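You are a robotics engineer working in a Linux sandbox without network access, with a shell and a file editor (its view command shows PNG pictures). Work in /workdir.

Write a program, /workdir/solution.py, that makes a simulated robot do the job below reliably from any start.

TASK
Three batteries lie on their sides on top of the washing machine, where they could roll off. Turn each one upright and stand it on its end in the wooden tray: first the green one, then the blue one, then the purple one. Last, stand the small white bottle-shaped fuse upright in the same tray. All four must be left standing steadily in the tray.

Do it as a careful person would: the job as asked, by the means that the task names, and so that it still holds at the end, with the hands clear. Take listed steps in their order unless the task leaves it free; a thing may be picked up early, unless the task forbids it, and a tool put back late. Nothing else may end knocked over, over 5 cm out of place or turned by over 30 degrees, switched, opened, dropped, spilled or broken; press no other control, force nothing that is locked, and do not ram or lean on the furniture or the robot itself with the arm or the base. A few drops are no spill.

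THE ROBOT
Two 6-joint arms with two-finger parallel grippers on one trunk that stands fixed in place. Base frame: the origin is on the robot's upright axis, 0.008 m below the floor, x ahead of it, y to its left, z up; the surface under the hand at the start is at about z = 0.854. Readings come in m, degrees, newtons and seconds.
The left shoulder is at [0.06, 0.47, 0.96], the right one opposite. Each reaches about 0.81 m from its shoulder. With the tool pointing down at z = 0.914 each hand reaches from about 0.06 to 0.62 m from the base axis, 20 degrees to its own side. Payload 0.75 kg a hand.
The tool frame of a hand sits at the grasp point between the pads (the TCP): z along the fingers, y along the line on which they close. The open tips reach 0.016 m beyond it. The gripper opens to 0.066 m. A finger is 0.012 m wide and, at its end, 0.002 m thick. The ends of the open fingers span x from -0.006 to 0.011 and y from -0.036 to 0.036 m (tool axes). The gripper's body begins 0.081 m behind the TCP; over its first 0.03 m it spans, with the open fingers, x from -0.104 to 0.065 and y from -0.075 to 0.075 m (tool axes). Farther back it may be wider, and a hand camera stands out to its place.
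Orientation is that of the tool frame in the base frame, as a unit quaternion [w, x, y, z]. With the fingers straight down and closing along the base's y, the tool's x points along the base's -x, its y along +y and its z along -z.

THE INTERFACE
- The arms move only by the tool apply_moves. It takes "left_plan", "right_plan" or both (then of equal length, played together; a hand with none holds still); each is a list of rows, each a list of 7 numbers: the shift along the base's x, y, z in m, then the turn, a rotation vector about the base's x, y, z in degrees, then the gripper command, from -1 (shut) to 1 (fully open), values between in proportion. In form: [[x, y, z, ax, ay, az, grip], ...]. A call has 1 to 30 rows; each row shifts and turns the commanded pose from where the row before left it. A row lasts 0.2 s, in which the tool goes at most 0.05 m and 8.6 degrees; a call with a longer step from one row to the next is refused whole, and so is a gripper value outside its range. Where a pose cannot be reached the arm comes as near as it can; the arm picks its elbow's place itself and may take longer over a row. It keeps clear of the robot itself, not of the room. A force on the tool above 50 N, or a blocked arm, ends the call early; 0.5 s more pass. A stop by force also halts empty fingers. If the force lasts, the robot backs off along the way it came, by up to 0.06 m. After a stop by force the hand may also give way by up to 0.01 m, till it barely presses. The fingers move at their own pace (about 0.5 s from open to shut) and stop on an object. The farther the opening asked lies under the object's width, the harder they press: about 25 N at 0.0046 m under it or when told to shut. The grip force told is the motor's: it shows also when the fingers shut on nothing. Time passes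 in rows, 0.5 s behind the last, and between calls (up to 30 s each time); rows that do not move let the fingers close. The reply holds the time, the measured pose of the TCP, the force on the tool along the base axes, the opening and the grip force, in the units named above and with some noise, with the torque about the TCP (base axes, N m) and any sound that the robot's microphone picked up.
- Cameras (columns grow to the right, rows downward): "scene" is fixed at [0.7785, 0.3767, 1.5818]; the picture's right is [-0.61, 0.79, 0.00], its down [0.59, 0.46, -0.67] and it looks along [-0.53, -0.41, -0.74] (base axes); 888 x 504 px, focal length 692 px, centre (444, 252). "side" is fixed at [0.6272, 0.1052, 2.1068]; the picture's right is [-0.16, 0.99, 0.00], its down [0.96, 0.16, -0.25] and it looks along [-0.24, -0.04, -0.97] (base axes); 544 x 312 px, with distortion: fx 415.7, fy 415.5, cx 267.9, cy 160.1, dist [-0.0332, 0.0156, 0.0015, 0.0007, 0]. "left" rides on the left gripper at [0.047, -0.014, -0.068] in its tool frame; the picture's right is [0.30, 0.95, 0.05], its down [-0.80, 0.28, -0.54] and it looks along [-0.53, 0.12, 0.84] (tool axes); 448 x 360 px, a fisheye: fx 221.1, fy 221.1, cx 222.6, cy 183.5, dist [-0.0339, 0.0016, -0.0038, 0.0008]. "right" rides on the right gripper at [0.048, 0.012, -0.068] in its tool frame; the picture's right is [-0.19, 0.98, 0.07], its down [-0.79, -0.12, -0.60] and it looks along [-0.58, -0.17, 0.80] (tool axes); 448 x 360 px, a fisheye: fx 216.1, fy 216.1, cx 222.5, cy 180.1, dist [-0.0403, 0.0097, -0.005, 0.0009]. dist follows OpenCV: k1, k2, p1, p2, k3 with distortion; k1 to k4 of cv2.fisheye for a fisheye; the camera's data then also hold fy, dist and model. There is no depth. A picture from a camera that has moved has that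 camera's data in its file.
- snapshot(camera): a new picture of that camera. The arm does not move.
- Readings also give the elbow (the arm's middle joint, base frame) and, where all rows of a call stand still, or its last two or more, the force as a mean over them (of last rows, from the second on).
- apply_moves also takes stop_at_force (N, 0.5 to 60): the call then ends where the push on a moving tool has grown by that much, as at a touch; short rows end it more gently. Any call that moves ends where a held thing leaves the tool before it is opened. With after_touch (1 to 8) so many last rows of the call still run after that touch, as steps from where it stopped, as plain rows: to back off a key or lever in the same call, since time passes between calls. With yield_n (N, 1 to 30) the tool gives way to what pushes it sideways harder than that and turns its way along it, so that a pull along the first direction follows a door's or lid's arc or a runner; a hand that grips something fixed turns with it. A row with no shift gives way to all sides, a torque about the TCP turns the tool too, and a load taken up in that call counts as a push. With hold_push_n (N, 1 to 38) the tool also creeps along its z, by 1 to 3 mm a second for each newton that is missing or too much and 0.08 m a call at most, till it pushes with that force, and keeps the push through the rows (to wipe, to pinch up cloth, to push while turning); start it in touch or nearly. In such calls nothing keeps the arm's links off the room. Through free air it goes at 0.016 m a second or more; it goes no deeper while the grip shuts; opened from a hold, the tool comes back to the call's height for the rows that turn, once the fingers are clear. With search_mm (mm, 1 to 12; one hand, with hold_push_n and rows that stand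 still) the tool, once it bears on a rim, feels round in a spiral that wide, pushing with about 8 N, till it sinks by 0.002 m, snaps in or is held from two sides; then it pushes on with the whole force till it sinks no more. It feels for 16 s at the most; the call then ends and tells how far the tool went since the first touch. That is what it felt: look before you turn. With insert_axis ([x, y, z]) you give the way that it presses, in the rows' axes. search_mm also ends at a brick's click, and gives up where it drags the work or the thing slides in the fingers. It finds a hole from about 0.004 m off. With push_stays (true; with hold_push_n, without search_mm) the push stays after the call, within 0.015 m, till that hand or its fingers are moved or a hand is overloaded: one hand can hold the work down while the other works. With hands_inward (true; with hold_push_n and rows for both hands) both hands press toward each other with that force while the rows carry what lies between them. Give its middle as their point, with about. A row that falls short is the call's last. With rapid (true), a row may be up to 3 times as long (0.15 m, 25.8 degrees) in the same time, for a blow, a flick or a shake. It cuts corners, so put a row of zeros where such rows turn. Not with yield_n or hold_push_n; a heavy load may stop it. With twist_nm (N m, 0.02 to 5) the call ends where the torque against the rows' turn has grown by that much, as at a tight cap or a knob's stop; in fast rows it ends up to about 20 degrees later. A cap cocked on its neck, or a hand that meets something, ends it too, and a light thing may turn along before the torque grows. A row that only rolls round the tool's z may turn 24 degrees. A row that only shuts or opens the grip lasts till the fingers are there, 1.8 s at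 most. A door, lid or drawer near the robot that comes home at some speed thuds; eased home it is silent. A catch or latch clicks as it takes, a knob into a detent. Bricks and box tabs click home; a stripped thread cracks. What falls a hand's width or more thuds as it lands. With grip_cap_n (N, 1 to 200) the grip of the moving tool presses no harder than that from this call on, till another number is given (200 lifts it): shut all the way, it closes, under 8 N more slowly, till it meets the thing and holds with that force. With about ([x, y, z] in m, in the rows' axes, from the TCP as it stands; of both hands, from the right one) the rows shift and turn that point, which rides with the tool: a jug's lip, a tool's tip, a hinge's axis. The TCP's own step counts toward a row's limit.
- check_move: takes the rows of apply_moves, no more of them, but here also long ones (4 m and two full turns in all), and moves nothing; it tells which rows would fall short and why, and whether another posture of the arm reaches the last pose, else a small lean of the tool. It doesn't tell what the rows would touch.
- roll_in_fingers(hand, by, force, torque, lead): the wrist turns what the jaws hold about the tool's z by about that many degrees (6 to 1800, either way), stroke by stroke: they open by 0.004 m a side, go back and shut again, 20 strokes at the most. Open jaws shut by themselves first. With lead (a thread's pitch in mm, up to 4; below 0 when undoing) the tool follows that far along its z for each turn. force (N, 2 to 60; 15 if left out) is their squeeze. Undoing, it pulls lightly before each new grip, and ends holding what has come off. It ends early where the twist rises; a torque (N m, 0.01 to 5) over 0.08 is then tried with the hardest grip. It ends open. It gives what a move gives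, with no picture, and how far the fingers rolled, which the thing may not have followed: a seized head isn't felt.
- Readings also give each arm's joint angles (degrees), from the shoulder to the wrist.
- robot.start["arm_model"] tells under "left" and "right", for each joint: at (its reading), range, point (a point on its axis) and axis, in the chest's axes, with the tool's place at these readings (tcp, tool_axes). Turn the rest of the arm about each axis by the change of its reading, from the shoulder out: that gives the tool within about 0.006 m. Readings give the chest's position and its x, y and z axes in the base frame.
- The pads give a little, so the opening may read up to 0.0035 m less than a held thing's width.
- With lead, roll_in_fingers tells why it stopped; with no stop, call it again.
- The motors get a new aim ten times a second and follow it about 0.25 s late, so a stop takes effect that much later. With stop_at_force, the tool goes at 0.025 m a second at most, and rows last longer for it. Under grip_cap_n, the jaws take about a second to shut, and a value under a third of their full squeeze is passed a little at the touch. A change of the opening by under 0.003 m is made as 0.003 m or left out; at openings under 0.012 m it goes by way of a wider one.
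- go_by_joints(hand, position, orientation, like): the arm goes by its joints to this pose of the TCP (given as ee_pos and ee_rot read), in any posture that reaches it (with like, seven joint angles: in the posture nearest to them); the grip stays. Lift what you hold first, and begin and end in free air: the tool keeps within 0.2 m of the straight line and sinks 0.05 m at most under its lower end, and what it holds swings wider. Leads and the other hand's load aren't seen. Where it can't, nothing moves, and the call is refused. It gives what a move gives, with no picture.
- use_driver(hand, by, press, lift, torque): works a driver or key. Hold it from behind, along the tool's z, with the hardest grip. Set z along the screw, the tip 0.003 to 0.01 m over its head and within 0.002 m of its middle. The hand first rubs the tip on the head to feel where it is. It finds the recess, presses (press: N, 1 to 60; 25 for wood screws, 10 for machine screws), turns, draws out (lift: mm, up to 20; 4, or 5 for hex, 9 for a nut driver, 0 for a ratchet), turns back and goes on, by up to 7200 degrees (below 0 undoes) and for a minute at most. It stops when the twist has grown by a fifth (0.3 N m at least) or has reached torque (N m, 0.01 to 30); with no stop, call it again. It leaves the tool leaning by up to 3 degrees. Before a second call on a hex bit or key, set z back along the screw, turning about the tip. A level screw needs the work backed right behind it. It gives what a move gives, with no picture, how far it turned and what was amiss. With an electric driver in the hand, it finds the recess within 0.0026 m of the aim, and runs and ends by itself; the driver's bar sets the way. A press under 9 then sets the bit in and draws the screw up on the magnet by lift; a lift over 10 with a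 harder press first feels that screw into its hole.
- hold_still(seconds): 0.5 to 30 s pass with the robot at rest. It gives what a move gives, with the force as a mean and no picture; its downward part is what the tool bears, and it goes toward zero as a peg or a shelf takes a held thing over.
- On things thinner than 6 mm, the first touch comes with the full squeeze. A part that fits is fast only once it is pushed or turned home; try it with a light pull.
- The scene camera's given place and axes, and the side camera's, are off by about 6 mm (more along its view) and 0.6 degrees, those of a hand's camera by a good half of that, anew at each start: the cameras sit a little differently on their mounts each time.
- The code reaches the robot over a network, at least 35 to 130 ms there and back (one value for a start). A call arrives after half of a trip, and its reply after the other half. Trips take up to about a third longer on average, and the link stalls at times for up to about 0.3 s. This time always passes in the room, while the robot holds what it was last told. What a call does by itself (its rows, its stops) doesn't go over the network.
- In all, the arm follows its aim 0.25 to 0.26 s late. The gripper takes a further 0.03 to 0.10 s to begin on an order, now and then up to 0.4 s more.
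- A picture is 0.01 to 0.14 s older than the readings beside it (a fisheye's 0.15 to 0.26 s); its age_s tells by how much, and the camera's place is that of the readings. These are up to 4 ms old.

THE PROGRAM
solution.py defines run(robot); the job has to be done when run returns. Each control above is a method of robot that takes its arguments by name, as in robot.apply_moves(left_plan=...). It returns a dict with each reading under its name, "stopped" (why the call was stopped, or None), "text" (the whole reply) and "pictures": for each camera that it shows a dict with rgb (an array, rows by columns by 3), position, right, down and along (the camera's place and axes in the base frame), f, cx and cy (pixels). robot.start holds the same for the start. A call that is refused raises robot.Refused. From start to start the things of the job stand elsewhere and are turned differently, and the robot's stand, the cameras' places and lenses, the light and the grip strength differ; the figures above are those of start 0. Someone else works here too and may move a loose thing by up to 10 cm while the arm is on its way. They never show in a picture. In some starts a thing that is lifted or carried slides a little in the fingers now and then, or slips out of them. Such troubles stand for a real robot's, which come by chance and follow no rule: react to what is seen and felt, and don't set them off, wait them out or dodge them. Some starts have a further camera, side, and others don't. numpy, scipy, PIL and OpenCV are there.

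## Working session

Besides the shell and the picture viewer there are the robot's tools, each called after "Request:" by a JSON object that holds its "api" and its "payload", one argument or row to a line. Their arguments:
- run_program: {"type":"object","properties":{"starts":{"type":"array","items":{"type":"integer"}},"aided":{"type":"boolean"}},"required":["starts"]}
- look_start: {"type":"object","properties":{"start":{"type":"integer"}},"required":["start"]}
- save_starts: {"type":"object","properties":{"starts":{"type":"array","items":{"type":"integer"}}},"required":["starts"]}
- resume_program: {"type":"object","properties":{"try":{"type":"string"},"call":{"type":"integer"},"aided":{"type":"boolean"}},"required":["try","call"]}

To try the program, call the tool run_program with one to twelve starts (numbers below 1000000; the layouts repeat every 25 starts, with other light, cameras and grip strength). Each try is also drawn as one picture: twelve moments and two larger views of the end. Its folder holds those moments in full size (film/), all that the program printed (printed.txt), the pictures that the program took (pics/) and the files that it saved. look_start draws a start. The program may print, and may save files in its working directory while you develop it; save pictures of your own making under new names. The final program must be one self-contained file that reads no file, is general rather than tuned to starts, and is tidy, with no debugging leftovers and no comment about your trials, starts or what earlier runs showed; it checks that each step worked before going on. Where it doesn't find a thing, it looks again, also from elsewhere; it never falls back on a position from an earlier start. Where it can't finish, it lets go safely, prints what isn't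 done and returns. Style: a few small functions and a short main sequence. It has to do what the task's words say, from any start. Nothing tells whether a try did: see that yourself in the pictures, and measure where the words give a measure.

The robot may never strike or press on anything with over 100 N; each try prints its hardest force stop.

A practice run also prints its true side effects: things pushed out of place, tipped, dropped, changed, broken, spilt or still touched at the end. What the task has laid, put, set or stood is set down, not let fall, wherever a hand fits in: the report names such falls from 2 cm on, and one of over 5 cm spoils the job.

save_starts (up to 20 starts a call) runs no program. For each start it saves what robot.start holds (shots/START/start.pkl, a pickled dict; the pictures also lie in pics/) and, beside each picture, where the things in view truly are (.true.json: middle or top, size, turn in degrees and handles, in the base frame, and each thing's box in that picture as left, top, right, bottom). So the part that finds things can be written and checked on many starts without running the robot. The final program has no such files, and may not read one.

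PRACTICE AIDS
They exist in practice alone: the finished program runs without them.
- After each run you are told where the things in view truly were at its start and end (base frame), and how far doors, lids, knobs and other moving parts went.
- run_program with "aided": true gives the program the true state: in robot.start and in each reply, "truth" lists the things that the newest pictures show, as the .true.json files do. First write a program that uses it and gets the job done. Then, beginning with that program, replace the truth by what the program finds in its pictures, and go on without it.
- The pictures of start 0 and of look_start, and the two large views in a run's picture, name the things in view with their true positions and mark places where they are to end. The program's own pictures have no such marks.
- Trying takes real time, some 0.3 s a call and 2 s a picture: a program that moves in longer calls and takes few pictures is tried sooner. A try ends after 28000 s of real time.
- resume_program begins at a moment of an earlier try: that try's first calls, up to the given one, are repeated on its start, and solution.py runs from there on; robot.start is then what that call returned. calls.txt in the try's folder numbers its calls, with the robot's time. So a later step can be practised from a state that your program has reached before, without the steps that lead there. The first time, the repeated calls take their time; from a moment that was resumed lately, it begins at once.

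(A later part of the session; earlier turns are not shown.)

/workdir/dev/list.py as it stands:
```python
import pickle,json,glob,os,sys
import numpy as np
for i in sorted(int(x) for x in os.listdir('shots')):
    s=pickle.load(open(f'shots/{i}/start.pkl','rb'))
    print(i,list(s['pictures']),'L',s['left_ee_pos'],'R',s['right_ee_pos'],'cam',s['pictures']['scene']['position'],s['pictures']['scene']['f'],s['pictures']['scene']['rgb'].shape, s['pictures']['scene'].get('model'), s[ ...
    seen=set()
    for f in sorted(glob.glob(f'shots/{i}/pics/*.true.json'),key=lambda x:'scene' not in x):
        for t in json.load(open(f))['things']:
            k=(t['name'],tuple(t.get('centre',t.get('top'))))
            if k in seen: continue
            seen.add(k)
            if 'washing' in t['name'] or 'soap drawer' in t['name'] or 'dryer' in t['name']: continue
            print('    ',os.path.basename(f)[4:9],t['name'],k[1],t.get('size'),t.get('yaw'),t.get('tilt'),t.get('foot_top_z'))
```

```bash
cd /workdir && ls && cat src/1_base.py
```

```text
dev
pics
runs
shots
solution.py
src
start0
"""Stand three batteries and a bottle fuse upright in the wooden tray.

A lying thing is gripped with the hand leaning over its head, so that a quarter turn of the hand
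brings it upright. Where no arm can grip it like that, it is first laid down in a better place.
The errors of joints and cameras are estimated on the way, from outlines in the pictures.

Lengths are in mm, angles in degrees, and poses are 4x4 matrices.
"""
from collections import namedtuple
from itertools import product

import cv2
import numpy as np
from numpy.linalg import inv, norm
from scipy import ndimage
from scipy.spatial.distance import cdist
from scipy.spatial.transform import Rotation

CELLS = ("green", "blue", "purple")
ORDER = (*CELLS, "fuse")
HUES = {"green": (85, 165), "blue": (192, 245), "purple": (252, 315), "tray": (15, 55)}
WORK_AREA = np.array([[250, -450], [880, 450]])
NOMINAL_TOP = 850
TRAY_HALF, TRAY_RIM, TRAY_FLOOR = np.array([95, 65]), 24.5, 3.7

SIDE = {"left": -1, "right": 1}
UPPER_ARM, FOREARM, HAND, UPPER_ARM_BEND = 305.9, 300, 199.7, 11.3
FRICTION_BAND = np.array([0.1, 1.05, 0.25, 0.1, 0.15, 0.05])
FULL_GAP = 66
GRIP_POINT = np.array([1, 0, 11])

JOINT_ERROR = np.array([1.5, 1, 1.5, 4, 2.5, 3])
JOINT_PLAY = np.array([0.06, 0.08, 0.1, 0.25, 0.25, 0.25])
MOUNT_ERROR = np.array([6, 6, 9, 0.6, 0.6, 0.6])
FREE_ON_TOP = np.array([4, 4, 0.05, 0.05, 0.05, 5])
FREE_IN_HAND = np.array([2, 0.4, 2, 1, 5, 1])


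class Setback(Exception):
    """A step did not work out."""


# Geometry

def unit(v):
    return v / (norm(v, axis=-1, keepdims=True) + 1e-12)


def pose(shift=(0, 0, 0), turn=(0, 0, 0)):
    matrix = np.eye(4)
    matrix[:3, :3] = cv2.Rodrigues(np.radians(turn))[0]
    matrix[:3, 3] = shift
    return matrix


def apply(matrix, points):
    return points @ matrix[:3, :3].T + matrix[:3, 3]


def nudged(matrix, shift=(0, 0, 0), turn=(0, 0, 0)):
    """The pose shifted, and turned about its own origin, in its parent's axes."""
    return pose(matrix[:3, 3] + shift, turn) @ pose(-matrix[:3, 3]) @ matrix


def raised(matrix, height):
    return pose((0, 0, height)) @ matrix


def difference(start, end):
    """The shift and turn that nudge start onto end."""
    turn = Rotation.from_matrix(end[:3, :3] @ start[:3, :3].T).as_rotvec(degrees=True)
    return end[:3, 3] - start[:3, 3], turn


def angle(x, y):
    return np.degrees(np.arctan2(y, x))


def grid(*axes):
    return np.stack(np.meshgrid(*axes, indexing="ij"), axis=-1).astype(float)


def is_upright(place):
    return place[2, 2] > 0.9


def hand_pose(point, heading, tilt):
    """Tool pose that grips at point, the fingers tilted from straight down toward heading."""
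    return pose(point, (0, 0, heading)) @ pose(turn=(0, 180 - tilt, 0)) @ pose(-GRIP_POINT)


def shoulder(hand):
    return np.array([60, -470 * SIDE[hand], 960])


def forward(hand, q):
    side = SIDE[hand]
    arm = pose(shoulder(hand), (0, 0, side * q[0])) @ pose(turn=(0, q[1] + UPPER_ARM_BEND, 0))
    arm = arm @ pose((0, 0, UPPER_ARM), (0, q[2] - 90 - UPPER_ARM_BEND, 0))
    arm = arm @ pose((FOREARM, 0, 0), (side * q[3], 0, 0)) @ pose(turn=(0, q[4] + 90, 0))
    return arm @ pose((0, 0, HAND), (0, 0, side * q[5]))


def inverse(hand, tool):
    """Joint angles for a tool pose; beyond its reach the arm comes out straight."""
    wrist = tool[:3, 3] - HAND * tool[:3, 2] - shoulder(hand)
    cosine = (wrist @ wrist - UPPER_ARM ** 2 - FOREARM ** 2) / (2 * UPPER_ARM * FOREARM)
    bend = np.arccos(min(cosine, 1))
    waist = angle(*wrist[:2])
    rise = angle(norm(wrist[:2]), wrist[2])
    rise += angle(UPPER_ARM + FOREARM * np.cos(bend), FOREARM * np.sin(bend))
    rest = pose(turn=(0, rise - np.degrees(bend), 0)) @ pose(turn=(0, 0, -waist)) @ tool
    return np.array([
        SIDE[hand] * waist, 90 - rise - UPPER_ARM_BEND, np.degrees(bend) + UPPER_ARM_BEND,
        SIDE[hand] * angle(-rest[2, 2], rest[1, 2]), angle(rest[0, 2], norm(rest[1:3, 2])),
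        SIDE[hand] * angle(-rest[0, 0], rest[0, 1])])


# Shapes. A thing's z runs from its foot to its head; a battery's hull is its coloured sleeve.

Shape = namedtuple("Shape", "hull radius foot head grips")
RING = 32


def turned_body(*profile):
    turn = np.linspace(0, 2 * np.pi, RING, endpoint=False)
    return np.array([[r * np.cos(t), r * np.sin(t), z] for z, r in profile for t in turn])


def tray_hull():
    corners = turned_body((0, 6.5), (TRAY_RIM, 7))
    corners[:, :2] += np.where(corners[:, :2] < 0, -1, 1) * (TRAY_HALF - 7)
    return corners


def finger(gap, side, lengths):
    """Corners of a finger's cross sections at these distances from its tip, in the tool frame."""
    return np.array([[x, side * (gap / 2 + y), 16.8 - length] for length in lengths
                     for x in (-2.6 - 0.351 * length, 7.45 + 0.192 * length)
                     for y in (0.2 + 0.095 * length, 1.2 + 0.464 * length)])


CELL = Shape(turned_body((-19, 6.7), (-18.4, 7.15), (19, 7.15)), 7.15, -19, 30.3, (15, 10))
FUSE = Shape(turned_body((-15, 9.6), (-12, 11), (13, 11), (26.5, 4)), 11, -15, 27, (8,))
SHAPES = {"tray": Shape(tray_hull(), 65, 0, TRAY_RIM, ()), "fuse": FUSE,
          **dict.fromkeys(CELLS, CELL)}
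```

```bash
cd /workdir && cat src/2_view.py
```

```text
# Pictures

def sample(image, pixels, outside=0):
    flat = pixels.reshape(-1, pixels.shape[-2], 2).astype(np.float32)
    values = cv2.remap(image, flat, None, cv2.INTER_LINEAR, borderValue=outside)
    return values.reshape(pixels.shape[:-1] + image.shape[2:])


def morph(mask, operation, size):
    kernel = cv2.getStructuringElement(cv2.MORPH_ELLIPSE, (size, size))
    return cv2.morphologyEx(mask.astype(np.uint8), operation, kernel).astype(np.float32)


class View:
    """A picture with its lens, and maps of how much each pixel looks like each thing."""

    def __init__(self, camera, picture):
        self.camera, self.focal = camera, picture["f"]
        self.fisheye = picture.get("model") == "fisheye"
        self.distortion = np.array(picture.get("dist", [0] * 5), float)
        self.lens = np.array([[self.focal, 0, picture["cx"] - 0.5],
                              [0, picture.get("fy", self.focal), picture["cy"] - 0.5], [0, 0, 1]])
        rgb = cv2.GaussianBlur(picture["rgb"].astype(np.float32), (0, 0), 0.6) + 1
        paleness = rgb.min(axis=2)
        self.rgb = rgb / np.median(rgb[paleness >= np.percentile(paleness, 80)], axis=0)
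        hue, saturation, value = cv2.split(cv2.cvtColor(self.rgb, cv2.COLOR_RGB2HSV))
        vivid = (saturation > 0.28) & (saturation * value > 0.09)
        self.shade = np.log(self.rgb.mean(axis=2))
        self.hidden = morph((value < 0.27) & ~vivid, cv2.MORPH_OPEN, 5)
        self.like = {name: morph(vivid & (low < hue) & (hue < high), cv2.MORPH_CLOSE, 5)
                     for name, (low, high) in HUES.items()}
        self.like["finger"] = np.float32(value < 0.35)
        self.like["vivid"] = morph(vivid, cv2.MORPH_DILATE, 5)
        self.like["plain"] = np.float32((value > 0.3) & ~vivid)
        self.like["fuse"] = self.creaminess()

    def creaminess(self):
        """Pale pixels that are yellower than the top around them, or that lie amid wood."""
        plain = morph(self.like["plain"], cv2.MORPH_ERODE, 5)

        def around(image, weight, size):
            return (cv2.GaussianBlur(image * weight, (0, 0), size)
                    / (cv2.GaussianBlur(weight, (0, 0), size) + 1e-6))

        yellow = around(np.log(self.rgb[..., 0] / self.rgb[..., 2]), plain, 1)
        usual = plain * (abs(yellow - around(yellow, plain, 25)) < 0.03)
        cream = np.clip((yellow - around(yellow, usual, 20) - 0.01) / 0.05, 0, 1) * plain
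        amid_wood = morph(self.like["tray"], cv2.MORPH_CLOSE, 31) * self.like["plain"]
        return np.maximum(cream, amid_wood)

    def pixels(self, points):
        """Where points of the camera's frame appear."""
        off_axis = norm(points[..., :2], axis=-1, keepdims=True)
        radius = np.minimum(np.arctan2(off_axis, points[..., 2:]), 1.5)
        terms = self.distortion[::-1] if self.fisheye else self.distortion[[4, 1, 0]]
        radius = radius if self.fisheye else np.tan(radius)
        flat = unit(points[..., :2]) * radius * np.polyval([*terms, 1], radius ** 2)
        return flat * np.diag(self.lens)[:2] + self.lens[:2, 2]

    def rays(self, pixels):
        undistort = cv2.fisheye.undistortPoints if self.fisheye else cv2.undistortPoints
        flat = undistort(pixels[:, None].astype(float), self.lens, self.distortion)[:, 0]
        return unit(np.c_[flat, np.ones(len(flat))])

    def shows(self, pixels):
        return sample(self.hidden, pixels, outside=1) < 0.1

    def hide(self, hull):
        corners = self.pixels(self.outline("finger", hull)[0] @ hull).astype(np.int32)
        cv2.fillPoly(self.hidden, [corners], 1)
        cv2.polylines(self.hidden, [corners], True, 1, 3)

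    def outline(self, name, hull):
        """Weights that mix a hull's corners into points on its outline, and the normals there."""
        axis = unit(hull[-RING:].mean(axis=0) - hull[:RING].mean(axis=0))
        depth = -axis if name == "tray" else unit(hull.mean(axis=0))
        across = unit(np.cross(depth, [0.31, 0.77, 0.56]))
        flat = np.c_[hull @ across, hull @ np.cross(depth, across)] / (hull @ depth)[:, None]
        loop = cv2.convexHull(np.float32(flat), returnPoints=False)[:, 0]
        loop = np.r_[loop, loop[0]]
        run = np.r_[0, np.cumsum(norm(np.diff(hull[loop], axis=0), axis=1))]
        stops = np.linspace(0, run[-1], 160 if name == "tray" else 48, endpoint=False)
        share, edge = np.modf(np.interp(stops, run, np.arange(len(loop))))
        ends = np.array([loop[edge.astype(int)], loop[edge.astype(int) + 1]])
        along = hull[ends[1]] - hull[ends[0]]
        if name in CELLS and hull[-1] @ axis < 0:
            # Seen from its head, a sleeve ends at the near half of its rim: the cap hides the rest.
            rim = ends.min(axis=0) >= len(hull) - RING
            ends[:, rim] = len(hull) - RING + (ends[:, rim] + RING // 2) % RING
        first, second = np.eye(len(hull))[ends]
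        mix = first + share[:, None] * (second - first)
        tangent = unit(self.pixels(mix @ hull + 0.1 * unit(along)) - self.pixels(mix @ hull))
        return mix, np.c_[tangent[:, 1], -tangent[:, 0]]

    def edges(self, name, pixels, normals, reach):
        """How far out along each normal the thing's edge lies; NaN where there is none in reach."""
        steps = np.arange(-reach.max() - 6, reach.max() + 6, 0.5)
        lines = pixels[:, None] + steps[:, None] * normals[:, None]
        contrast = norm(np.gradient(sample(self.rgb, lines), axis=1), axis=2)
        like = sample(self.like[name], lines)
        drop = ndimage.correlate1d(like, np.sign(np.arange(7, -8, -1)) / 7, axis=1)
        if name == "fuse":
            pale_inside = np.roll(sample(self.like["plain"], lines), 5, axis=1)
            drop = pale_inside * (0.3 * drop + contrast / (contrast + 0.008))
        remoteness = abs(steps) / reach[:, None]
        rows = np.arange(len(pixels))
        rough = np.argmax(np.where(remoteness <= 1, drop - 0.2 * remoteness, -1), axis=1)
        sharp = np.argmax(contrast * (abs(steps - steps[rough, None]) <= 1.5), axis=1)
        weight = (contrast - contrast[rows, sharp, None] / 2).clip(1e-9)
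        offset = np.average(np.broadcast_to(steps, weight.shape), axis=1,
                            weights=weight * (abs(steps - steps[sharp, None]) <= 1.5))
        found = (drop[rows, rough] > 0.55) & self.shows(lines[rows, sharp + 7])
        return np.where(found, offset, np.nan)

    def match(self, name, hull, shifts):
        """How well the picture shows the thing, from 0 to about 1, at each shift of its hull."""
        mix, normals = self.outline(name, hull)
        centre = hull.mean(axis=0)
        scale = self.focal / norm(centre)
        moves = (self.pixels(centre + shifts) - self.pixels(centre))[:, None]
        pixels = self.pixels(mix @ hull) + moves
        margin = normals * max(1.5, scale * (12 if name == "tray" else 3.5))
        drop = sample(self.like[name], pixels - margin) - sample(self.like[name], pixels + margin)
        if name == "fuse":
            tip = self.pixels(hull[-RING:].mean(axis=0)) + moves
            halo = np.median(sample(self.shade, tip + 1.8 * margin), axis=1, keepdims=True)
            step = sample(self.rgb, pixels - normals) - sample(self.rgb, pixels + normals)
            drop = 0.7 * drop + drop.mean(axis=1, keepdims=True).clip(0, 0.3) * (
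                np.tanh(norm(step, axis=2) / 0.15) + np.tanh((halo - sample(self.shade, tip)) * 4))
        return np.mean(drop * self.shows(pixels - margin), axis=1).clip(0)


class Belief:
    """Jointly Gaussian corrections, kept in named blocks."""

    def __init__(self):
        self.mean, self.cov, self.blocks = np.zeros(0), np.zeros((0, 0)), {}

    def __getitem__(self, key):
        return self.mean[self.blocks[key]]

    def fade(self, key, spread, keep=0):
        """Draw a block toward zero with this spread, keeping a share of what is known of it."""
        if key not in self.blocks:
            self.blocks[key] = len(self.mean) + np.arange(len(spread))
            self.mean = np.pad(self.mean, (0, len(spread)))
            self.cov = np.pad(self.cov, (0, len(spread)))
        index = self.blocks[key]
        self.mean[index] *= keep
        self.cov[index] *= keep
        self.cov[:, index] *= keep
        self.cov[index, index] += (1 - keep ** 2) * np.square(spread)

    def slopes(self, function, index):
        base, columns = function(), []
        for i in index:
            self.mean[i] += 0.01
            columns.append((function() - base) / 0.01)
            self.mean[i] -= 0.01
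        return np.array(columns).T

    def fit(self, view, name, hull, keys, need):
        """Pull hull() onto the picture's edges. Keep the result if that share of the outline fits.

        Returns whether it did, or None where too little of the outline is in view.
        """
        keys = [*keys, (view.camera, "bloom")]
        index = np.concatenate([self.blocks[key] for key in dict.fromkeys(keys)])
        before, cov = self.mean.copy(), self.cov[np.ix_(index, index)]
        for shrink in (1, 0.6, 0.3, 0.12, 0.04, 0):
            mix, normals = view.outline(name, hull())
            points = mix @ hull()

            def predicted():
                return view.pixels(mix @ hull()) + normals * (self[keys[-1]] - 0.3) * (name != "finger")

            slopes = self.slopes(lambda: np.sum(predicted() * normals, axis=1), index)
            noise = np.hypot(0.7, 0.3 * view.focal / norm(points, axis=1))
            doubt = shrink * np.sqrt(np.sum(slopes @ cov * slopes, axis=1)).clip(0, 18)
            offset = view.edges(name, predicted(), normals, np.minimum(3 * (noise + doubt), 60))
            found = np.isfinite(offset)
            miss = np.nan_to_num(offset)
            wanted = miss + slopes @ (self.mean - before)[index]
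            for _ in range(4):
                weight = found / (1 + (miss / (noise + doubt)) ** 2) / (2 * noise + doubt / 2) ** 2
                firmness = inv(cov) + slopes.T * weight @ slopes
                change = np.linalg.solve(firmness, slopes.T * weight @ wanted)
                miss = wanted - slopes @ change
            self.mean[index] = before[index] + change
        shown = found | view.shows(predicted() + 4 * normals) & view.shows(predicted() - 4 * normals)
        good = found & (abs(miss) < 2 * noise)
        self.mean = before
        DEBUG('fit', locals())
        if shown.sum() < 14:
            return None
        if good.sum() < need * shown.sum():
            return False
        gain = self.cov[:, index] @ inv(cov)
        self.mean += gain @ change
        self.cov += gain @ (inv(firmness) - cov) @ gain.T
        return True
```

```bash
cd /workdir && cat src/3_world.py; cat dev/lib.py; cat dev/t1.py; cat dev/mont.py
```

```text
class World:
    """Where the hands, the cameras and the things are believed to be."""

    def __init__(self, start):
        self.belief, self.reading = Belief(), start
        self.mounts, self.places, self.holder, self.heads = {}, {}, {}, {}
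        self.clutter, self.bare_spots = np.zeros((0, 4)), []
        self.belief.fade("top", [10])
        for name in SHAPES:
            self.belief.fade((name, "size"), [1])
        for hand in SIDE:
            self.belief.fade((hand, "offset"), JOINT_ERROR)
            self.belief.fade((hand, "play"), JOINT_PLAY)
        for camera, picture in start["pictures"].items():
            axes = Rotation.from_matrix(np.c_[picture["right"], picture["down"], picture["along"]])
            mount = pose(1000 * np.array(picture["position"]), axes.as_rotvec(degrees=True))
            self.mounts[camera] = inv(self.read_tool(camera)) @ mount if camera in SIDE else mount
            self.belief.fade((camera, "mount"), MOUNT_ERROR * (0.55 if camera in SIDE else 1))
            self.belief.fade((camera, "bloom"), [0.25])

    @property
    def top(self):
        return NOMINAL_TOP + self.belief["top"][0]

    def gap(self, hand):
        return 1000 * self.reading[f"{hand}_finger_gap"]

    def joints(self, hand):
        return np.delete(self.reading[f"{hand}_joint angles"], 2)

    def joint_errors(self, hand):
        return self.belief[hand, "offset"] + self.belief[hand, "play"]

    def read_tool(self, hand):
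        turn = Rotation.from_quat(np.roll(self.reading[f"{hand}_ee_rot"], -1))
        return pose(1000 * np.array(self.reading[f"{hand}_ee_pos"]), turn.as_rotvec(degrees=True))

    def tool(self, hand):
        q = self.joints(hand)
        error = inv(forward(hand, q)) @ forward(hand, q + self.joint_errors(hand))
        return self.read_tool(hand) @ error

    def eye(self, camera):
        mount = self.mounts[camera] @ pose(*self.belief[camera, "mount"].reshape(2, 3))
        return self.tool(camera) @ mount if camera in SIDE else mount

    def support(self, name):
        return self.tool(self.holder[name]) if name in self.holder else pose((0, 0, self.top))

    def place(self, name):
        return self.support(name) @ nudged(self.places[name], *self.belief[name].reshape(2, 3))

    def shape(self, name):
        scale = 1 + self.belief[name, "size"][0] / 100
        return Shape(*(np.multiply(part, scale) for part in SHAPES[name]))

    def load(self, hand):
        return next((name for name, holder in self.holder.items() if holder == hand), None)

    def in_tray(self, xy, margin=0):
        local = apply(inv(self.place("tray")), np.array([*xy, self.top]))
        return bool(np.all(abs(local[:2]) < TRAY_HALF + margin))

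    def is_done(self, name):
        if name not in self.places or name in self.holder:
            return False
        return is_upright(self.place(name)) and self.in_tray(self.place(name)[:2, 3], -10)

    def resting(self, name, xy, heading, upright):
        """The pose of a thing that stands or lies at xy."""
        shape = self.shape(name)
        ground = self.top + TRAY_FLOOR * (name != "tray" and self.in_tray(xy))
        height = -shape.foot if upright else shape.radius
        return pose((*xy, ground + height), (0, 0, heading)) @ pose(turn=(0, 0 if upright else 90, 0))

    def take_reading(self, hand, reading):
        before, self.reading = self.joints(hand), reading
        keep = np.exp(-norm(self.joints(hand) - before) / 60)
        self.belief.fade((hand, "play"), JOINT_PLAY, keep)

    def put(self, name, place, hand=None, doubt=1):
        """Start over with a rough pose for a thing, at rest or in a hand."""
        self.holder.pop(name, None)
        if hand:
            self.holder[name] = hand
        self.places[name] = inv(self.support(name)) @ place
        self.belief.fade(name, doubt * (FREE_IN_HAND if hand else FREE_ON_TOP))

    def view(self, camera, picture):
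        """Take in a picture. The fingers in it tell how a hand's camera sits on its bracket."""
        view = View(camera, picture)
        self.belief.fade((camera, "bloom"), [0.25], keep=0.7)
        if camera in SIDE:
            def hull(side, length):
                corners = finger(self.gap(camera), side, (0, length))
                return apply(inv(self.eye(camera)) @ self.tool(camera), corners)

            for side in (-1, 1) if self.gap(camera) > FULL_GAP - 1 else ():
                self.belief.fit(view, "finger", lambda: hull(side, 37), [(camera, "mount")], 0.5)
            for side in (-1, 1):
                view.hide(hull(side, 70))
        return view

    def track(self, view, name, need=0.55):
        """Refine a thing's pose, and with it the camera's and the arm's, by its outline."""
        def hull():
            return apply(inv(self.eye(view.camera)) @ self.place(name), self.shape(name).hull)

        hands = [hand for hand in SIDE if hand in (view.camera, self.holder.get(name))]
        keys = ["top", name, (name, "size"), (view.camera, "mount")]
        return self.belief.fit(view, name, hull, keys + list(product(hands, ("offset", "play"))), need)

    def guesses(self, view, name):
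        """Poses that might explain the patches of a thing's colour in a picture."""
        shape, eye = SHAPES[name], self.eye(view.camera)
        area = np.prod(np.sort(np.ptp(shape.hull, axis=0))[1:])
        patches = np.uint8(view.like[name] > 0.5)
        for contour in cv2.findContours(patches, cv2.RETR_LIST, cv2.CHAIN_APPROX_NONE)[0]:
            rays = view.rays(contour[:, 0]) @ eye[:3, :3].T
            if len(rays) < 8 or rays[:, 2].max() > -0.05:
                continue
            for upright in (True,) if name == "tray" else (True, False):
                height = np.ptp(shape.hull[:, 2]) / 2 if upright else shape.radius
                distances = (self.top + height - eye[2, 3]) / rays[:, 2:]
                xy, sides, heading = cv2.minAreaRect(np.float32(eye[:2, 3] + distances * rays[:, :2]))
                seen = (cv2.contourArea(contour) + len(rays) / 2) * (distances.mean() / view.focal) ** 2
                if 0.2 < seen / area < 2.5 and np.all((WORK_AREA[0] < xy) & (xy < WORK_AREA[1])):
                    heading += 90 * (sides[1] > sides[0])
                    for flip in (0, 180) if name == "fuse" and not upright else (0,):
                        yield self.resting(name, xy, heading + flip, upright)

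    def search(self, views, name):
        """The pose of a thing that the pictures agree on best, or None."""
        steps = np.arange(-12, 13, 2)
        shifts = grid(steps, steps, [0]).reshape(-1, 3)
        eyes = [inv(self.eye(view.camera)) for view in views]
        guesses = [guess for view in views for guess in self.guesses(view, name)]
        best, best_score = None, 0.4 + 0.1 * len(views)
        for guess in guesses + ([self.place(name)] if name in self.places else []):
            scores = sum(view.match(name, apply(eye @ guess, SHAPES[name].hull), shifts @ eye[:3, :3].T)
                         for view, eye in zip(views, eyes))
            DEBUG('guess', locals())
            if scores.max() > best_score:
                best, best_score = nudged(guess, shifts[scores.argmax()]), scores.max()
        return best

    def find(self, views, name):
        """Search for a thing anywhere in the pictures and refine its pose. Tells if it was found."""
        found = self.search(views, name)
        if found is None:
            return False
        self.put(name, found)
        for view in views:
            self.track(view, name)
        return True


import sys,glob,pickle,json,types,os
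import numpy as np, cv2
sys.path.insert(0,'/workdir/dev')
from mont import mont
np.set_printoptions(precision=2,suppress=True,linewidth=200,formatter={'float':lambda x:'%5.1f'%x})
src=''.join(open(f).read() for f in sorted(glob.glob('/workdir/src/[0-8]*.py')))
open('/tmp/sol.py','w').write(src+'\nHOOKS={}\ndef DEBUG(k,l):\n    if k in HOOKS: HOOKS[k](l)\n')
sys.path.insert(0,'/tmp')
import sol
from sol import *
def truth(i):
    tr=json.load(open(f'/workdir/shots/{i%25}/pics/000_scene.true.json'))['things']; o={}
    for nm,t in zip(CELLS,[t for t in tr if 'cell' in t['name']]):
        h=t['yaw']-90; a=np.array([np.cos(np.radians(h)),np.sin(np.radians(h))]); o[nm]=(np.array(t['centre'][:2])*1000-5.65*a,h)
    t=[t for t in tr if 'tray' in t['name'] and 'centre' in t][0]; o['tray']=(np.array(t['centre'][:2])*1000,t['yaw']+90); o['top']=t['foot_top_z'][0]*1000
    t=[t for t in tr if 'fuse' in t['name']][0]; o['fuse']=(np.array(t['centre'][:2])*1000,0)
    return o
def start(i): return pickle.load(open(f'/workdir/shots/{i}/start.pkl','rb'))
def starts(): return sorted(int(x) for x in os.listdir('/workdir/shots'))
from lib import *
import time
for i in (map(int,sys.argv[1:]) if sys.argv[1:] else starts()):
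  for noside in (0,1):
    s=start(i); t=truth(i); t0=time.time()
    if noside!=i%2: continue
    if noside: s['pictures'].pop('side',None)
    w=World(s); views=[w.view(c,p) for c,p in sorted(s['pictures'].items(),key=lambda a:a[0] in SIDE)]
    out=f'{i:3d}'
    for n in ('tray',*ORDER):
        G=[];F=[]
        HOOKS['guess']=lambda l:G.append((l['scores'].max(),l['guess'][:2,3]+l['shifts'][l['scores'].argmax()][:2],is_upright(l['guess'])))
        HOOKS['fit']=lambda l:F.append('-' if l['shown'].sum()<14 else str(min(9,int(10*l['good'].sum()/l['shown'].sum()))))
        ok=w.find(views,n)
        right=[norm(g[1]-t[n][0])<20 and g[2]==(n in('tray','fuse')) for g in G]
        a=max([g[0] for g,r in zip(G,right) if r],default=0); b=max([g[0] for g,r in zip(G,right) if not r],default=0)
        e=w.place(n)[:2,3]-t[n][0] if ok else np.full(2,99)
        if n=='tray': e0=e
        else: e=e-e0
        out+=f" |{n[0]} {a:.1f}/{b:.1f}{'!' if b>0.85*a else ' '}{norm(e):4.1f} {''.join(F):4s}"
    print(out,'top %.1f'%(w.top-t['top']),'%.0fs'%(time.time()-t0))
import sys,cv2,numpy as np
def mont(files,cols,out,scale=1.0,labels=None):
    ims=[cv2.imread(f) if isinstance(f,str) else f for f in files]
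    h=max(i.shape[0] for i in ims); w=max(i.shape[1] for i in ims)
    rows=(len(ims)+cols-1)//cols
    M=np.zeros((rows*h,cols*w,3),np.uint8)
    for k,i in enumerate(ims):
        i=i.copy()
        if labels: cv2.putText(i,str(labels[k]),(5,22),0,0.7,(0,0,255),2)
        M[k//cols*h:k//cols*h+i.shape[0],k%cols*w:k%cols*w+i.shape[1]]=i
    cv2.imwrite(out,cv2.resize(M,None,fx=scale,fy=scale,interpolation=cv2.INTER_AREA if scale<1 else cv2.INTER_CUBIC))
if __name__=='__main__':
    mont(sys.argv[4:],int(sys.argv[2]),sys.argv[1],float(sys.argv[3]),['/'.join(x.split('/')[-3::2]) for x in sys.argv[4:]])
```

```bash
cd /workdir && cat solution.py; ls runs dev
```

```text
import numpy as np, pickle
from scipy.spatial.transform import Rotation as Rot
SIDE={'left':-1,'right':1}
T=np.array([[0,0,1.],[0,1,0],[-1,0,0]])
DOWN=np.diag([-1.,1,-1])
UP,FORE,HAND,BEND=0.3059,0.3,0.1997,11.3
def rot(v): return Rot.from_rotvec(v,degrees=True).as_matrix()
def rv(R): return Rot.from_matrix(R).as_rotvec(degrees=True)
def shoulder(h): return np.array([0.06,-0.47*SIDE[h],0.96])
def fk(h,q):
    s=SIDE[h]
    A=rot([0,0,s*q[0]]); B=A@rot([0,q[1]+q[2]-90,0])
    R=B@rot([s*q[3],0,0])@rot([0,q[4],0])@rot([s*q[5],0,0])@T
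    e=shoulder(h)+UP*(A@rot([0,q[1]+BEND,0]))[:,2]
    return e+FORE*B[:,0]+HAND*R[:,2],R
def ik(h,p,R):
    s=SIDE[h]; w=p-HAND*R[:,2]-shoulder(h); d=np.linalg.norm(w)
    if d>UP+FORE-0.002: return None
    q1=np.degrees(np.arctan2(w[1],w[0])); el=np.degrees(np.arcsin(w[2]/d))
    a=np.degrees(np.arccos((UP**2+d*d-FORE**2)/(2*UP*d))); b=np.degrees(np.arccos((FORE**2+d*d-UP**2)/(2*FORE*d)))
    q2=90-el-a-BEND; pitch=b-el
    M=(rot([0,0,q1])@rot([0,pitch,0])).T@R@T.T
    return np.array([s*q1,q2,pitch+90-q2,s*np.degrees(np.arctan2(M[1,0],-M[2,0])),np.degrees(np.arccos(M[0,0])),s*np.degrees(np.arctan2(M[0,1],M[0,2]))])
def pose(r,h):
    q=r[h+'_ee_rot']; return np.array(r[h+'_ee_pos']),Rot.from_quat([q[1],q[2],q[3],q[0]]).as_matrix()
def joints(r,h): return np.delete(np.array(r[h+'_joint angles']),2)
def ori(yaw,tilt):
    return rot([0,0,yaw])@rot([0,-tilt,0])@DOWN

LOG=[]
class Arm:
    def __init__(s,robot,h):
        s.robot,s.h=robot,h; s.r=robot.start; s.p,s.R=pose(s.r,h); s.g=1
    def call(s,rows,**k):
        for i in range(0,len(rows),30):
            s.r=s.robot.apply_moves(**{s.h+'_plan':rows[i:i+30]},**k)
        p,R=pose(s.r,s.h)
        LOG.append(('move',s.h,s.p.copy(),s.R.copy(),{k:v for k,v in s.r.items() if k!='pictures'}))
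        if 0: print(s.h,s.r['time'],len(rows),'err',np.round((p-s.p)*1000,1),np.round(rv(R@s.R.T),1),s.r[s.h+'_wrist_force'],s.r[s.h+'_finger_gap'],s.r['stopped'],list(s.r.get('pictures',{})))
    def go(s,p,R):
        p=np.array(p,float); q0,q1=ik(s.h,s.p,s.R),ik(s.h,p,R)
        if q1 is None or abs(q1[5])>170 or not 15<q1[4]<122: print('skip',p); return False
        n=int(max(np.linalg.norm(p-s.p)/0.03,np.abs(q1-q0).sum()/9,1))+1
        while True:
            Rs=[fk(s.h,q0+(q1-q0)*k/n)[1] for k in range(n+1)]
            st=[rv(b@a.T) for a,b in zip(Rs,Rs[1:])]
            if max(map(np.linalg.norm,st))<8: break
            n+=1
        rows=[[*map(float,(p-s.p)/n),*map(float,v),s.g] for v in st]+[[0]*6+[s.g]]*2
        s.p,s.R=p,R; s.call(rows); return True
    def grip(s,g):
        s.g=g; s.call([[0]*6+[g]]*3)
    def snap(s,cam):
        r=s.robot.snapshot(camera=cam); LOG.append(('snap',s.h,s.p.copy(),s.R.copy(),r)); return r

def run(robot):
    np.set_printoptions(precision=2,suppress=True,linewidth=200,formatter={'float':lambda x:'%5.2f'%x})
    LOG.append(('start',None,None,None,robot.start))
    A={h:Arm(robot,h) for h in SIDE}
    tray=[np.array(t['top']) for t in robot.start['truth'] if 'top' in t and 'tray' in t['name']][0]
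    park=lambda h:A[h].go([0.22,-0.27*SIDE[h],1.06],ori(50*SIDE[h],0))
    try:
        for h in SIDE: park(h)
        A['left'].snap('scene')
        if 'side' in robot.start['pictures']: A['left'].snap('side')
        for h in SIDE:
            a=A[h]; s=SIDE[h]; d=tray-shoulder(h); d[2]=0; dist=np.linalg.norm(d); d/=dist; rad=np.degrees(np.arctan2(d[1],d[0]))
            for k,(r,az,z,yaw,tilt) in enumerate([(0.48,0,0.16,0,0),(0.52,10,0.12,60*s,0),(0.52,10,0.08,-60*s,0),(0.56,10,0.09,150,-37),(0.56,12,0.08,-150,-37),(0.52,5,0.09,-90*s,-37),
                     (dist-0.04,0,0.14,0,30),(dist-0.02,0,0.11,40,45),(dist-0.02,0,0.11,-40,45),(dist,0,0.08,0,52),(dist+0.02,0,0.06,-20*s,52)]):
                p=shoulder(h)+rot([0,0,az*s])@d*r; p[2]=tray[2]+z
                if a.go(p,ori(rad+az*s+yaw,tilt)):
                    a.snap(h)
                    if k in(0,3,6,9):
                        q=ik(h,a.p,a.R); w=np.array([2,-2.5,-2,3,3,3]); out=[]
                        for t in(q+w,q,q+w):
                            a.go(*fk(h,t)); out.append(ik(h,*pose(a.r,h))-t)
                        print(h[0],k,np.abs(out[1]-out[2])/2,np.abs(out[1]-out[0])/2)
            for g in(0,-0.6,1):
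                a.grip(g); a.snap(h)
            park(h)
    finally:
        pickle.dump(LOG,open('log.pkl','wb'))
dev:
core0.py
e1.py
e2.py
e3.py
e4.py
e5.py
f1.py
f2.py
f3.py
f4.py
kin.py
lib.py
list.py
mont.py
poses.pkl
t1.py
vis0.py
zoom.py

runs:
003_start0
004_start26
004_start29
004_start34
004_start43
004_start55
```

View /workdir/start0/pics/000_scene.png

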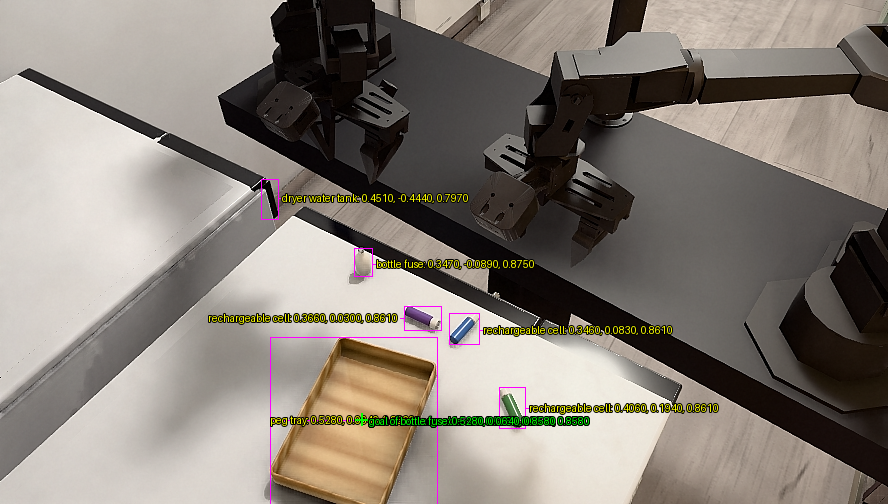

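```bash
cd /workdir && python3 dev/list.py 2>/dev/null | head -40; cat shots/0/pics/000_scene.true.json | head -c 3500
```

```text
0 ['scene', 'right', 'left', 'side'] L [0.3126, 0.1661, 1.0469] R [0.3385, -0.1043, 1.0461] cam [0.7785 0.3767 1.5818] 692.4 (504, 888, 3) None [-0.0002, -0.0001, 0.9599] [0.06, 0.47, 0.0]
     scene rechargeable cell (0.406, 0.194, 0.861) [0.014, 0.049, 0.014] -34.0 0 [0.854, 0.868]
     scene peg tray (0.528, 0.064, 0.858) [0.114, 0.174] -71.0 None None
     scene rechargeable cell (0.346, 0.083, 0.861) [0.014, 0.049, 0.014] -90.0 0 [0.854, 0.868]
     scene rechargeable cell (0.366, 0.03, 0.861) [0.014, 0.049, 0.014] -173.0 0 [0.854, 0.868]
     scene bottle fuse (0.347, -0.089, 0.875) [0.022, 0.022, 0.042] 13.0 0 [0.854, 0.896]
     scene peg tray (0.528, 0.064, 0.866) [0.13, 0.19, 0.025] -71.0 0 [0.854, 0.879]
1 ['scene', 'right', 'left', 'side'] L [0.2864, 0.2089, 1.1098] R [0.2851, -0.0541, 1.0464] cam [0.6553 0.4531 1.6375] 692.4 (504, 888, 3) None [0.0, -0.0, 0.9601] [0.06, 0.47, 0.0]
     scene rechargeable cell (0.45, 0.246, 0.862) [0.014, 0.049, 0.014] 90.0 0 [0.855, 0.869]
     scene peg tray (0.547, 0.039, 0.859) [0.114, 0.174] -109.0 None None
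     scene rechargeable cell (0.381, 0.039, 0.862) [0.014, 0.049, 0.014] 158.0 0 [0.855, 0.869]
     scene rechargeable cell (0.438, 0.168, 0.862) [0.014, 0.049, 0.014] -156.0 0 [0.855, 0.869]
     scene bottle fuse (0.495, -0.097, 0.876) [0.022, 0.022, 0.042] 126.0 0 [0.855, 0.897]
     scene peg tray (0.547, 0.039, 0.867) [0.13, 0.19, 0.025] -109.0 0 [0.855, 0.88]
     scene beaker (0.673, 0.27, 0.902) [0.076, 0.076, 0.095] 40.0 0 [0.855, 0.95]
2 ['scene', 'right', 'left', 'side'] L [0.3072, 0.1768, 1.0663] R [0.2713, -0.1022, 1.0648] cam [0.7582 0.1911 1.6397] 585.8 (504, 888, 3) None [0.0, -0.0, 0.9601] [0.06, 0.47, 0.0]
     scene rechargeable cell (0.395, 0.177, 0.857) [0.014, 0.049, 0.014] -163.0 0 [0.85, 0.864]
     scene peg tray (0.498, 0.043, 0.853) [0.114, 0.174] -98.0 None None
     scene rechargeable cell (0.331, -0.086, 0.857) [0.014, 0.049, 0.014] 30.0 0 [0.85, 0.864]
     scene rechargeable cell (0.313, 0.03, 0.857) [0.014, 0.049, 0.014] -131.0 0 [0.85, 0.864]
     scene bottle fuse (0.402, -0.052, 0.871) [0.022, 0.022, 0.042] -176.0 0 [0.85, 0.892]
     scene peg tray (0.498, 0.043, 0.862) [0.13, 0.19, 0.025] -98.0 0 [0.85, 0.875]
     scene beaker (0.703, 0.219, 0.897) [0.076, 0.076, 0.095] 106.0 0 [0.85, 0.945]
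3 ['scene', 'right', 'left', 'side'] L [0.3428, 0.09, 1.0375] R [0.3025, -0.743, 1.0631] cam [0.2693 0.3527 1.7401] 479.7 (504, 888, 3) None [-0.0001, 0.0001, 0.96] [0.06, 0.47, 0.0]
     scene rechargeable cell (0.498, -0.192, 0.853) [0.014, 0.049, 0.014] 96.0 0 [0.845, 0.86]
     scene peg tray (0.66, -0.081, 0.849) [0.114, 0.174] -109.0 None None
     scene rechargeable cell (0.466, 0.017, 0.853) [0.014, 0.049, 0.014] 88.0 0 [0.845, 0.86]
     scene rechargeable cell (0.511, 0.191, 0.853) [0.014, 0.049, 0.014] 163.0 0 [0.845, 0.86]
     scene bottle fuse (0.625, -0.183, 0.866) [0.022, 0.022, 0.042] -128.0 0 [0.845, 0.887]
     scene artificial blossom tree (0.562, -0.666, 1.472) [0.775, 0.695, 1.254] -96.0 0 [0.845, 2.099]
     scene peg tray (0.66, -0.081, 0.858) [0.13, 0.19, 0.025] -109.0 0 [0.845, 0.87]
4 ['scene', 'right', 'left', 'side'] L [0.3241, 0.1434, 1.0417] R [0.2708, -0.1039, 1.0933] cam [ 0.8194 -0.3432  1.5006] 555.9 (504, 888, 3) None [0.0, -0.0, 0.96] [0.06, 0.47, 0.0]
     scene rechargeable cell (0.367, -0.054, 0.857) [0.014, 0.049, 0.014] 15.0 0 [0.849, 0.864]
     scene peg tray (0.538, 0.009, 0.853) [0.114, 0.174] -84.0 None None
     scene rechargeable cell (0.339, 0.246, 0.857) [0.014, 0.049, 0.014] -69.0 0 [0.849, 0.864]
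     scene rechargeable cell (0.426, 0.15, 0.857) [0.014, 0.049, 0.014] 48.0 0 [0.849, 0.864]
     scene bottle fuse (0.45, -0.1, 0.87) [0.022, 0.022, 0.042] 107.0 0 [0.849, 0.891]
     scene peg tray (0.538, 0.009, 0.862) [0.13, 0.19, 0.025] -84.0 0 [0.849, 0.874]
     scene beaker (0.712, 0.147, 0.897) [0.076, 0.076, 0.095] -179.0 0 [0.849, 0.945]
5 ['scene', 'right', 'left', 'side'] L [0.3013, 0.1864, 1.1071] R [0.2866, -0.0405, 1.0379] cam [0.6949 0.4701 1.5998] 662.2 (504, 888, 3) None [0.0001, 0.0001, 0.96] [0.06, 0.47, 0.0]
{"time_s": 0.0, "things": [{"name": "rechargeable cell", "centre": [0.406, 0.194, 0.861], "size": [0.014, 0.049, 0.014], "yaw": -34.0, "tilt": 0, "foot_top_z": [0.854, 0.868], "box": [499, 387, 525, 428]}, {"name": "peg tray", "top": [0.528, 0.064, 0.858], "size": [0.114, 0.174], "yaw": -71.0}, {"name": "rechargeable cell", "centre": [0.346, 0.083, 0.861], "size": [0.014, 0.049, 0.014], "yaw": -90.0, "tilt": 0, "foot_top_z": [0.854, 0.868], "box": [449, 313, 479, 344]}, {"name": "rechargeable cell", "centre": [0.366, 0.03, 0.861], "size": [0.014, 0.049, 0.014], "yaw": -173.0, "tilt": 0, "foot_top_z": [0.854, 0.868], "box": [404, 306, 441, 330]}, {"name": "bottle fuse", "centre": [0.347, -0.089, 0.875], "size": [0.022, 0.022, 0.042], "yaw": 13.0, "tilt": 0, "foot_top_z": [0.854, 0.896], "box": [354, 248, 372, 276]}, {"name": "washing machine power button", "centre": [0.288, -0.167, 0.808], "handles": [[0.284, -0.167, 0.808]], "moves": "slides", "axis": [1.0, 0.08, 0.0], "now": -0.0, "shut_open": [0.0, 0.003]}, {"name": "washing machine start button", "centre": [0.291, -0.207, 0.808], "handles": [[0.288, -0.207, 0.808]], "moves": "slides", "axis": [1.0, 0.08, 0.0], "now": -0.0, "shut_open": [0.0, 0.003]}, {"name": "washing machine program dial",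 "centre": [0.263, 0.064, 0.805], "handles": [[0.255, 0.063, 0.805]], "moves": "turns", "axis": [1.0, 0.08, 0.0], "pivot": [0.273, 0.065, 0.805], "now": -24.0, "shut_open": [-120.0, 120.0]}, {"name": "soap drawer", "centre": [0.35, 0.253, 0.786], "handles": [[0.245, 0.248, 0.78]], "moves": "slides", "axis": [-1.0, -0.08, 0.0], "now": 0.0, "shut_open": [0.0, 0.19]}, {"name": "peg tray", "centre": [0.528, 0.064, 0.866], "size": [0.13, 0.19, 0.025], "yaw": -71.0, "tilt": 0, "foot_top_z": [0.854, 0.879], "box": [270, 337, 437, 504]}, {"name": "dryer water tank", "centre": [0.451, -0.444, 0.797], "size": [0.214, 0.386, 0.082], "yaw": -85.0, "tilt": 0, "foot_top_z": [0.756, 0.838], "handles": [[0.267, -0.46, 0.784]], "box": [261, 179, 278, 219]}]}
```

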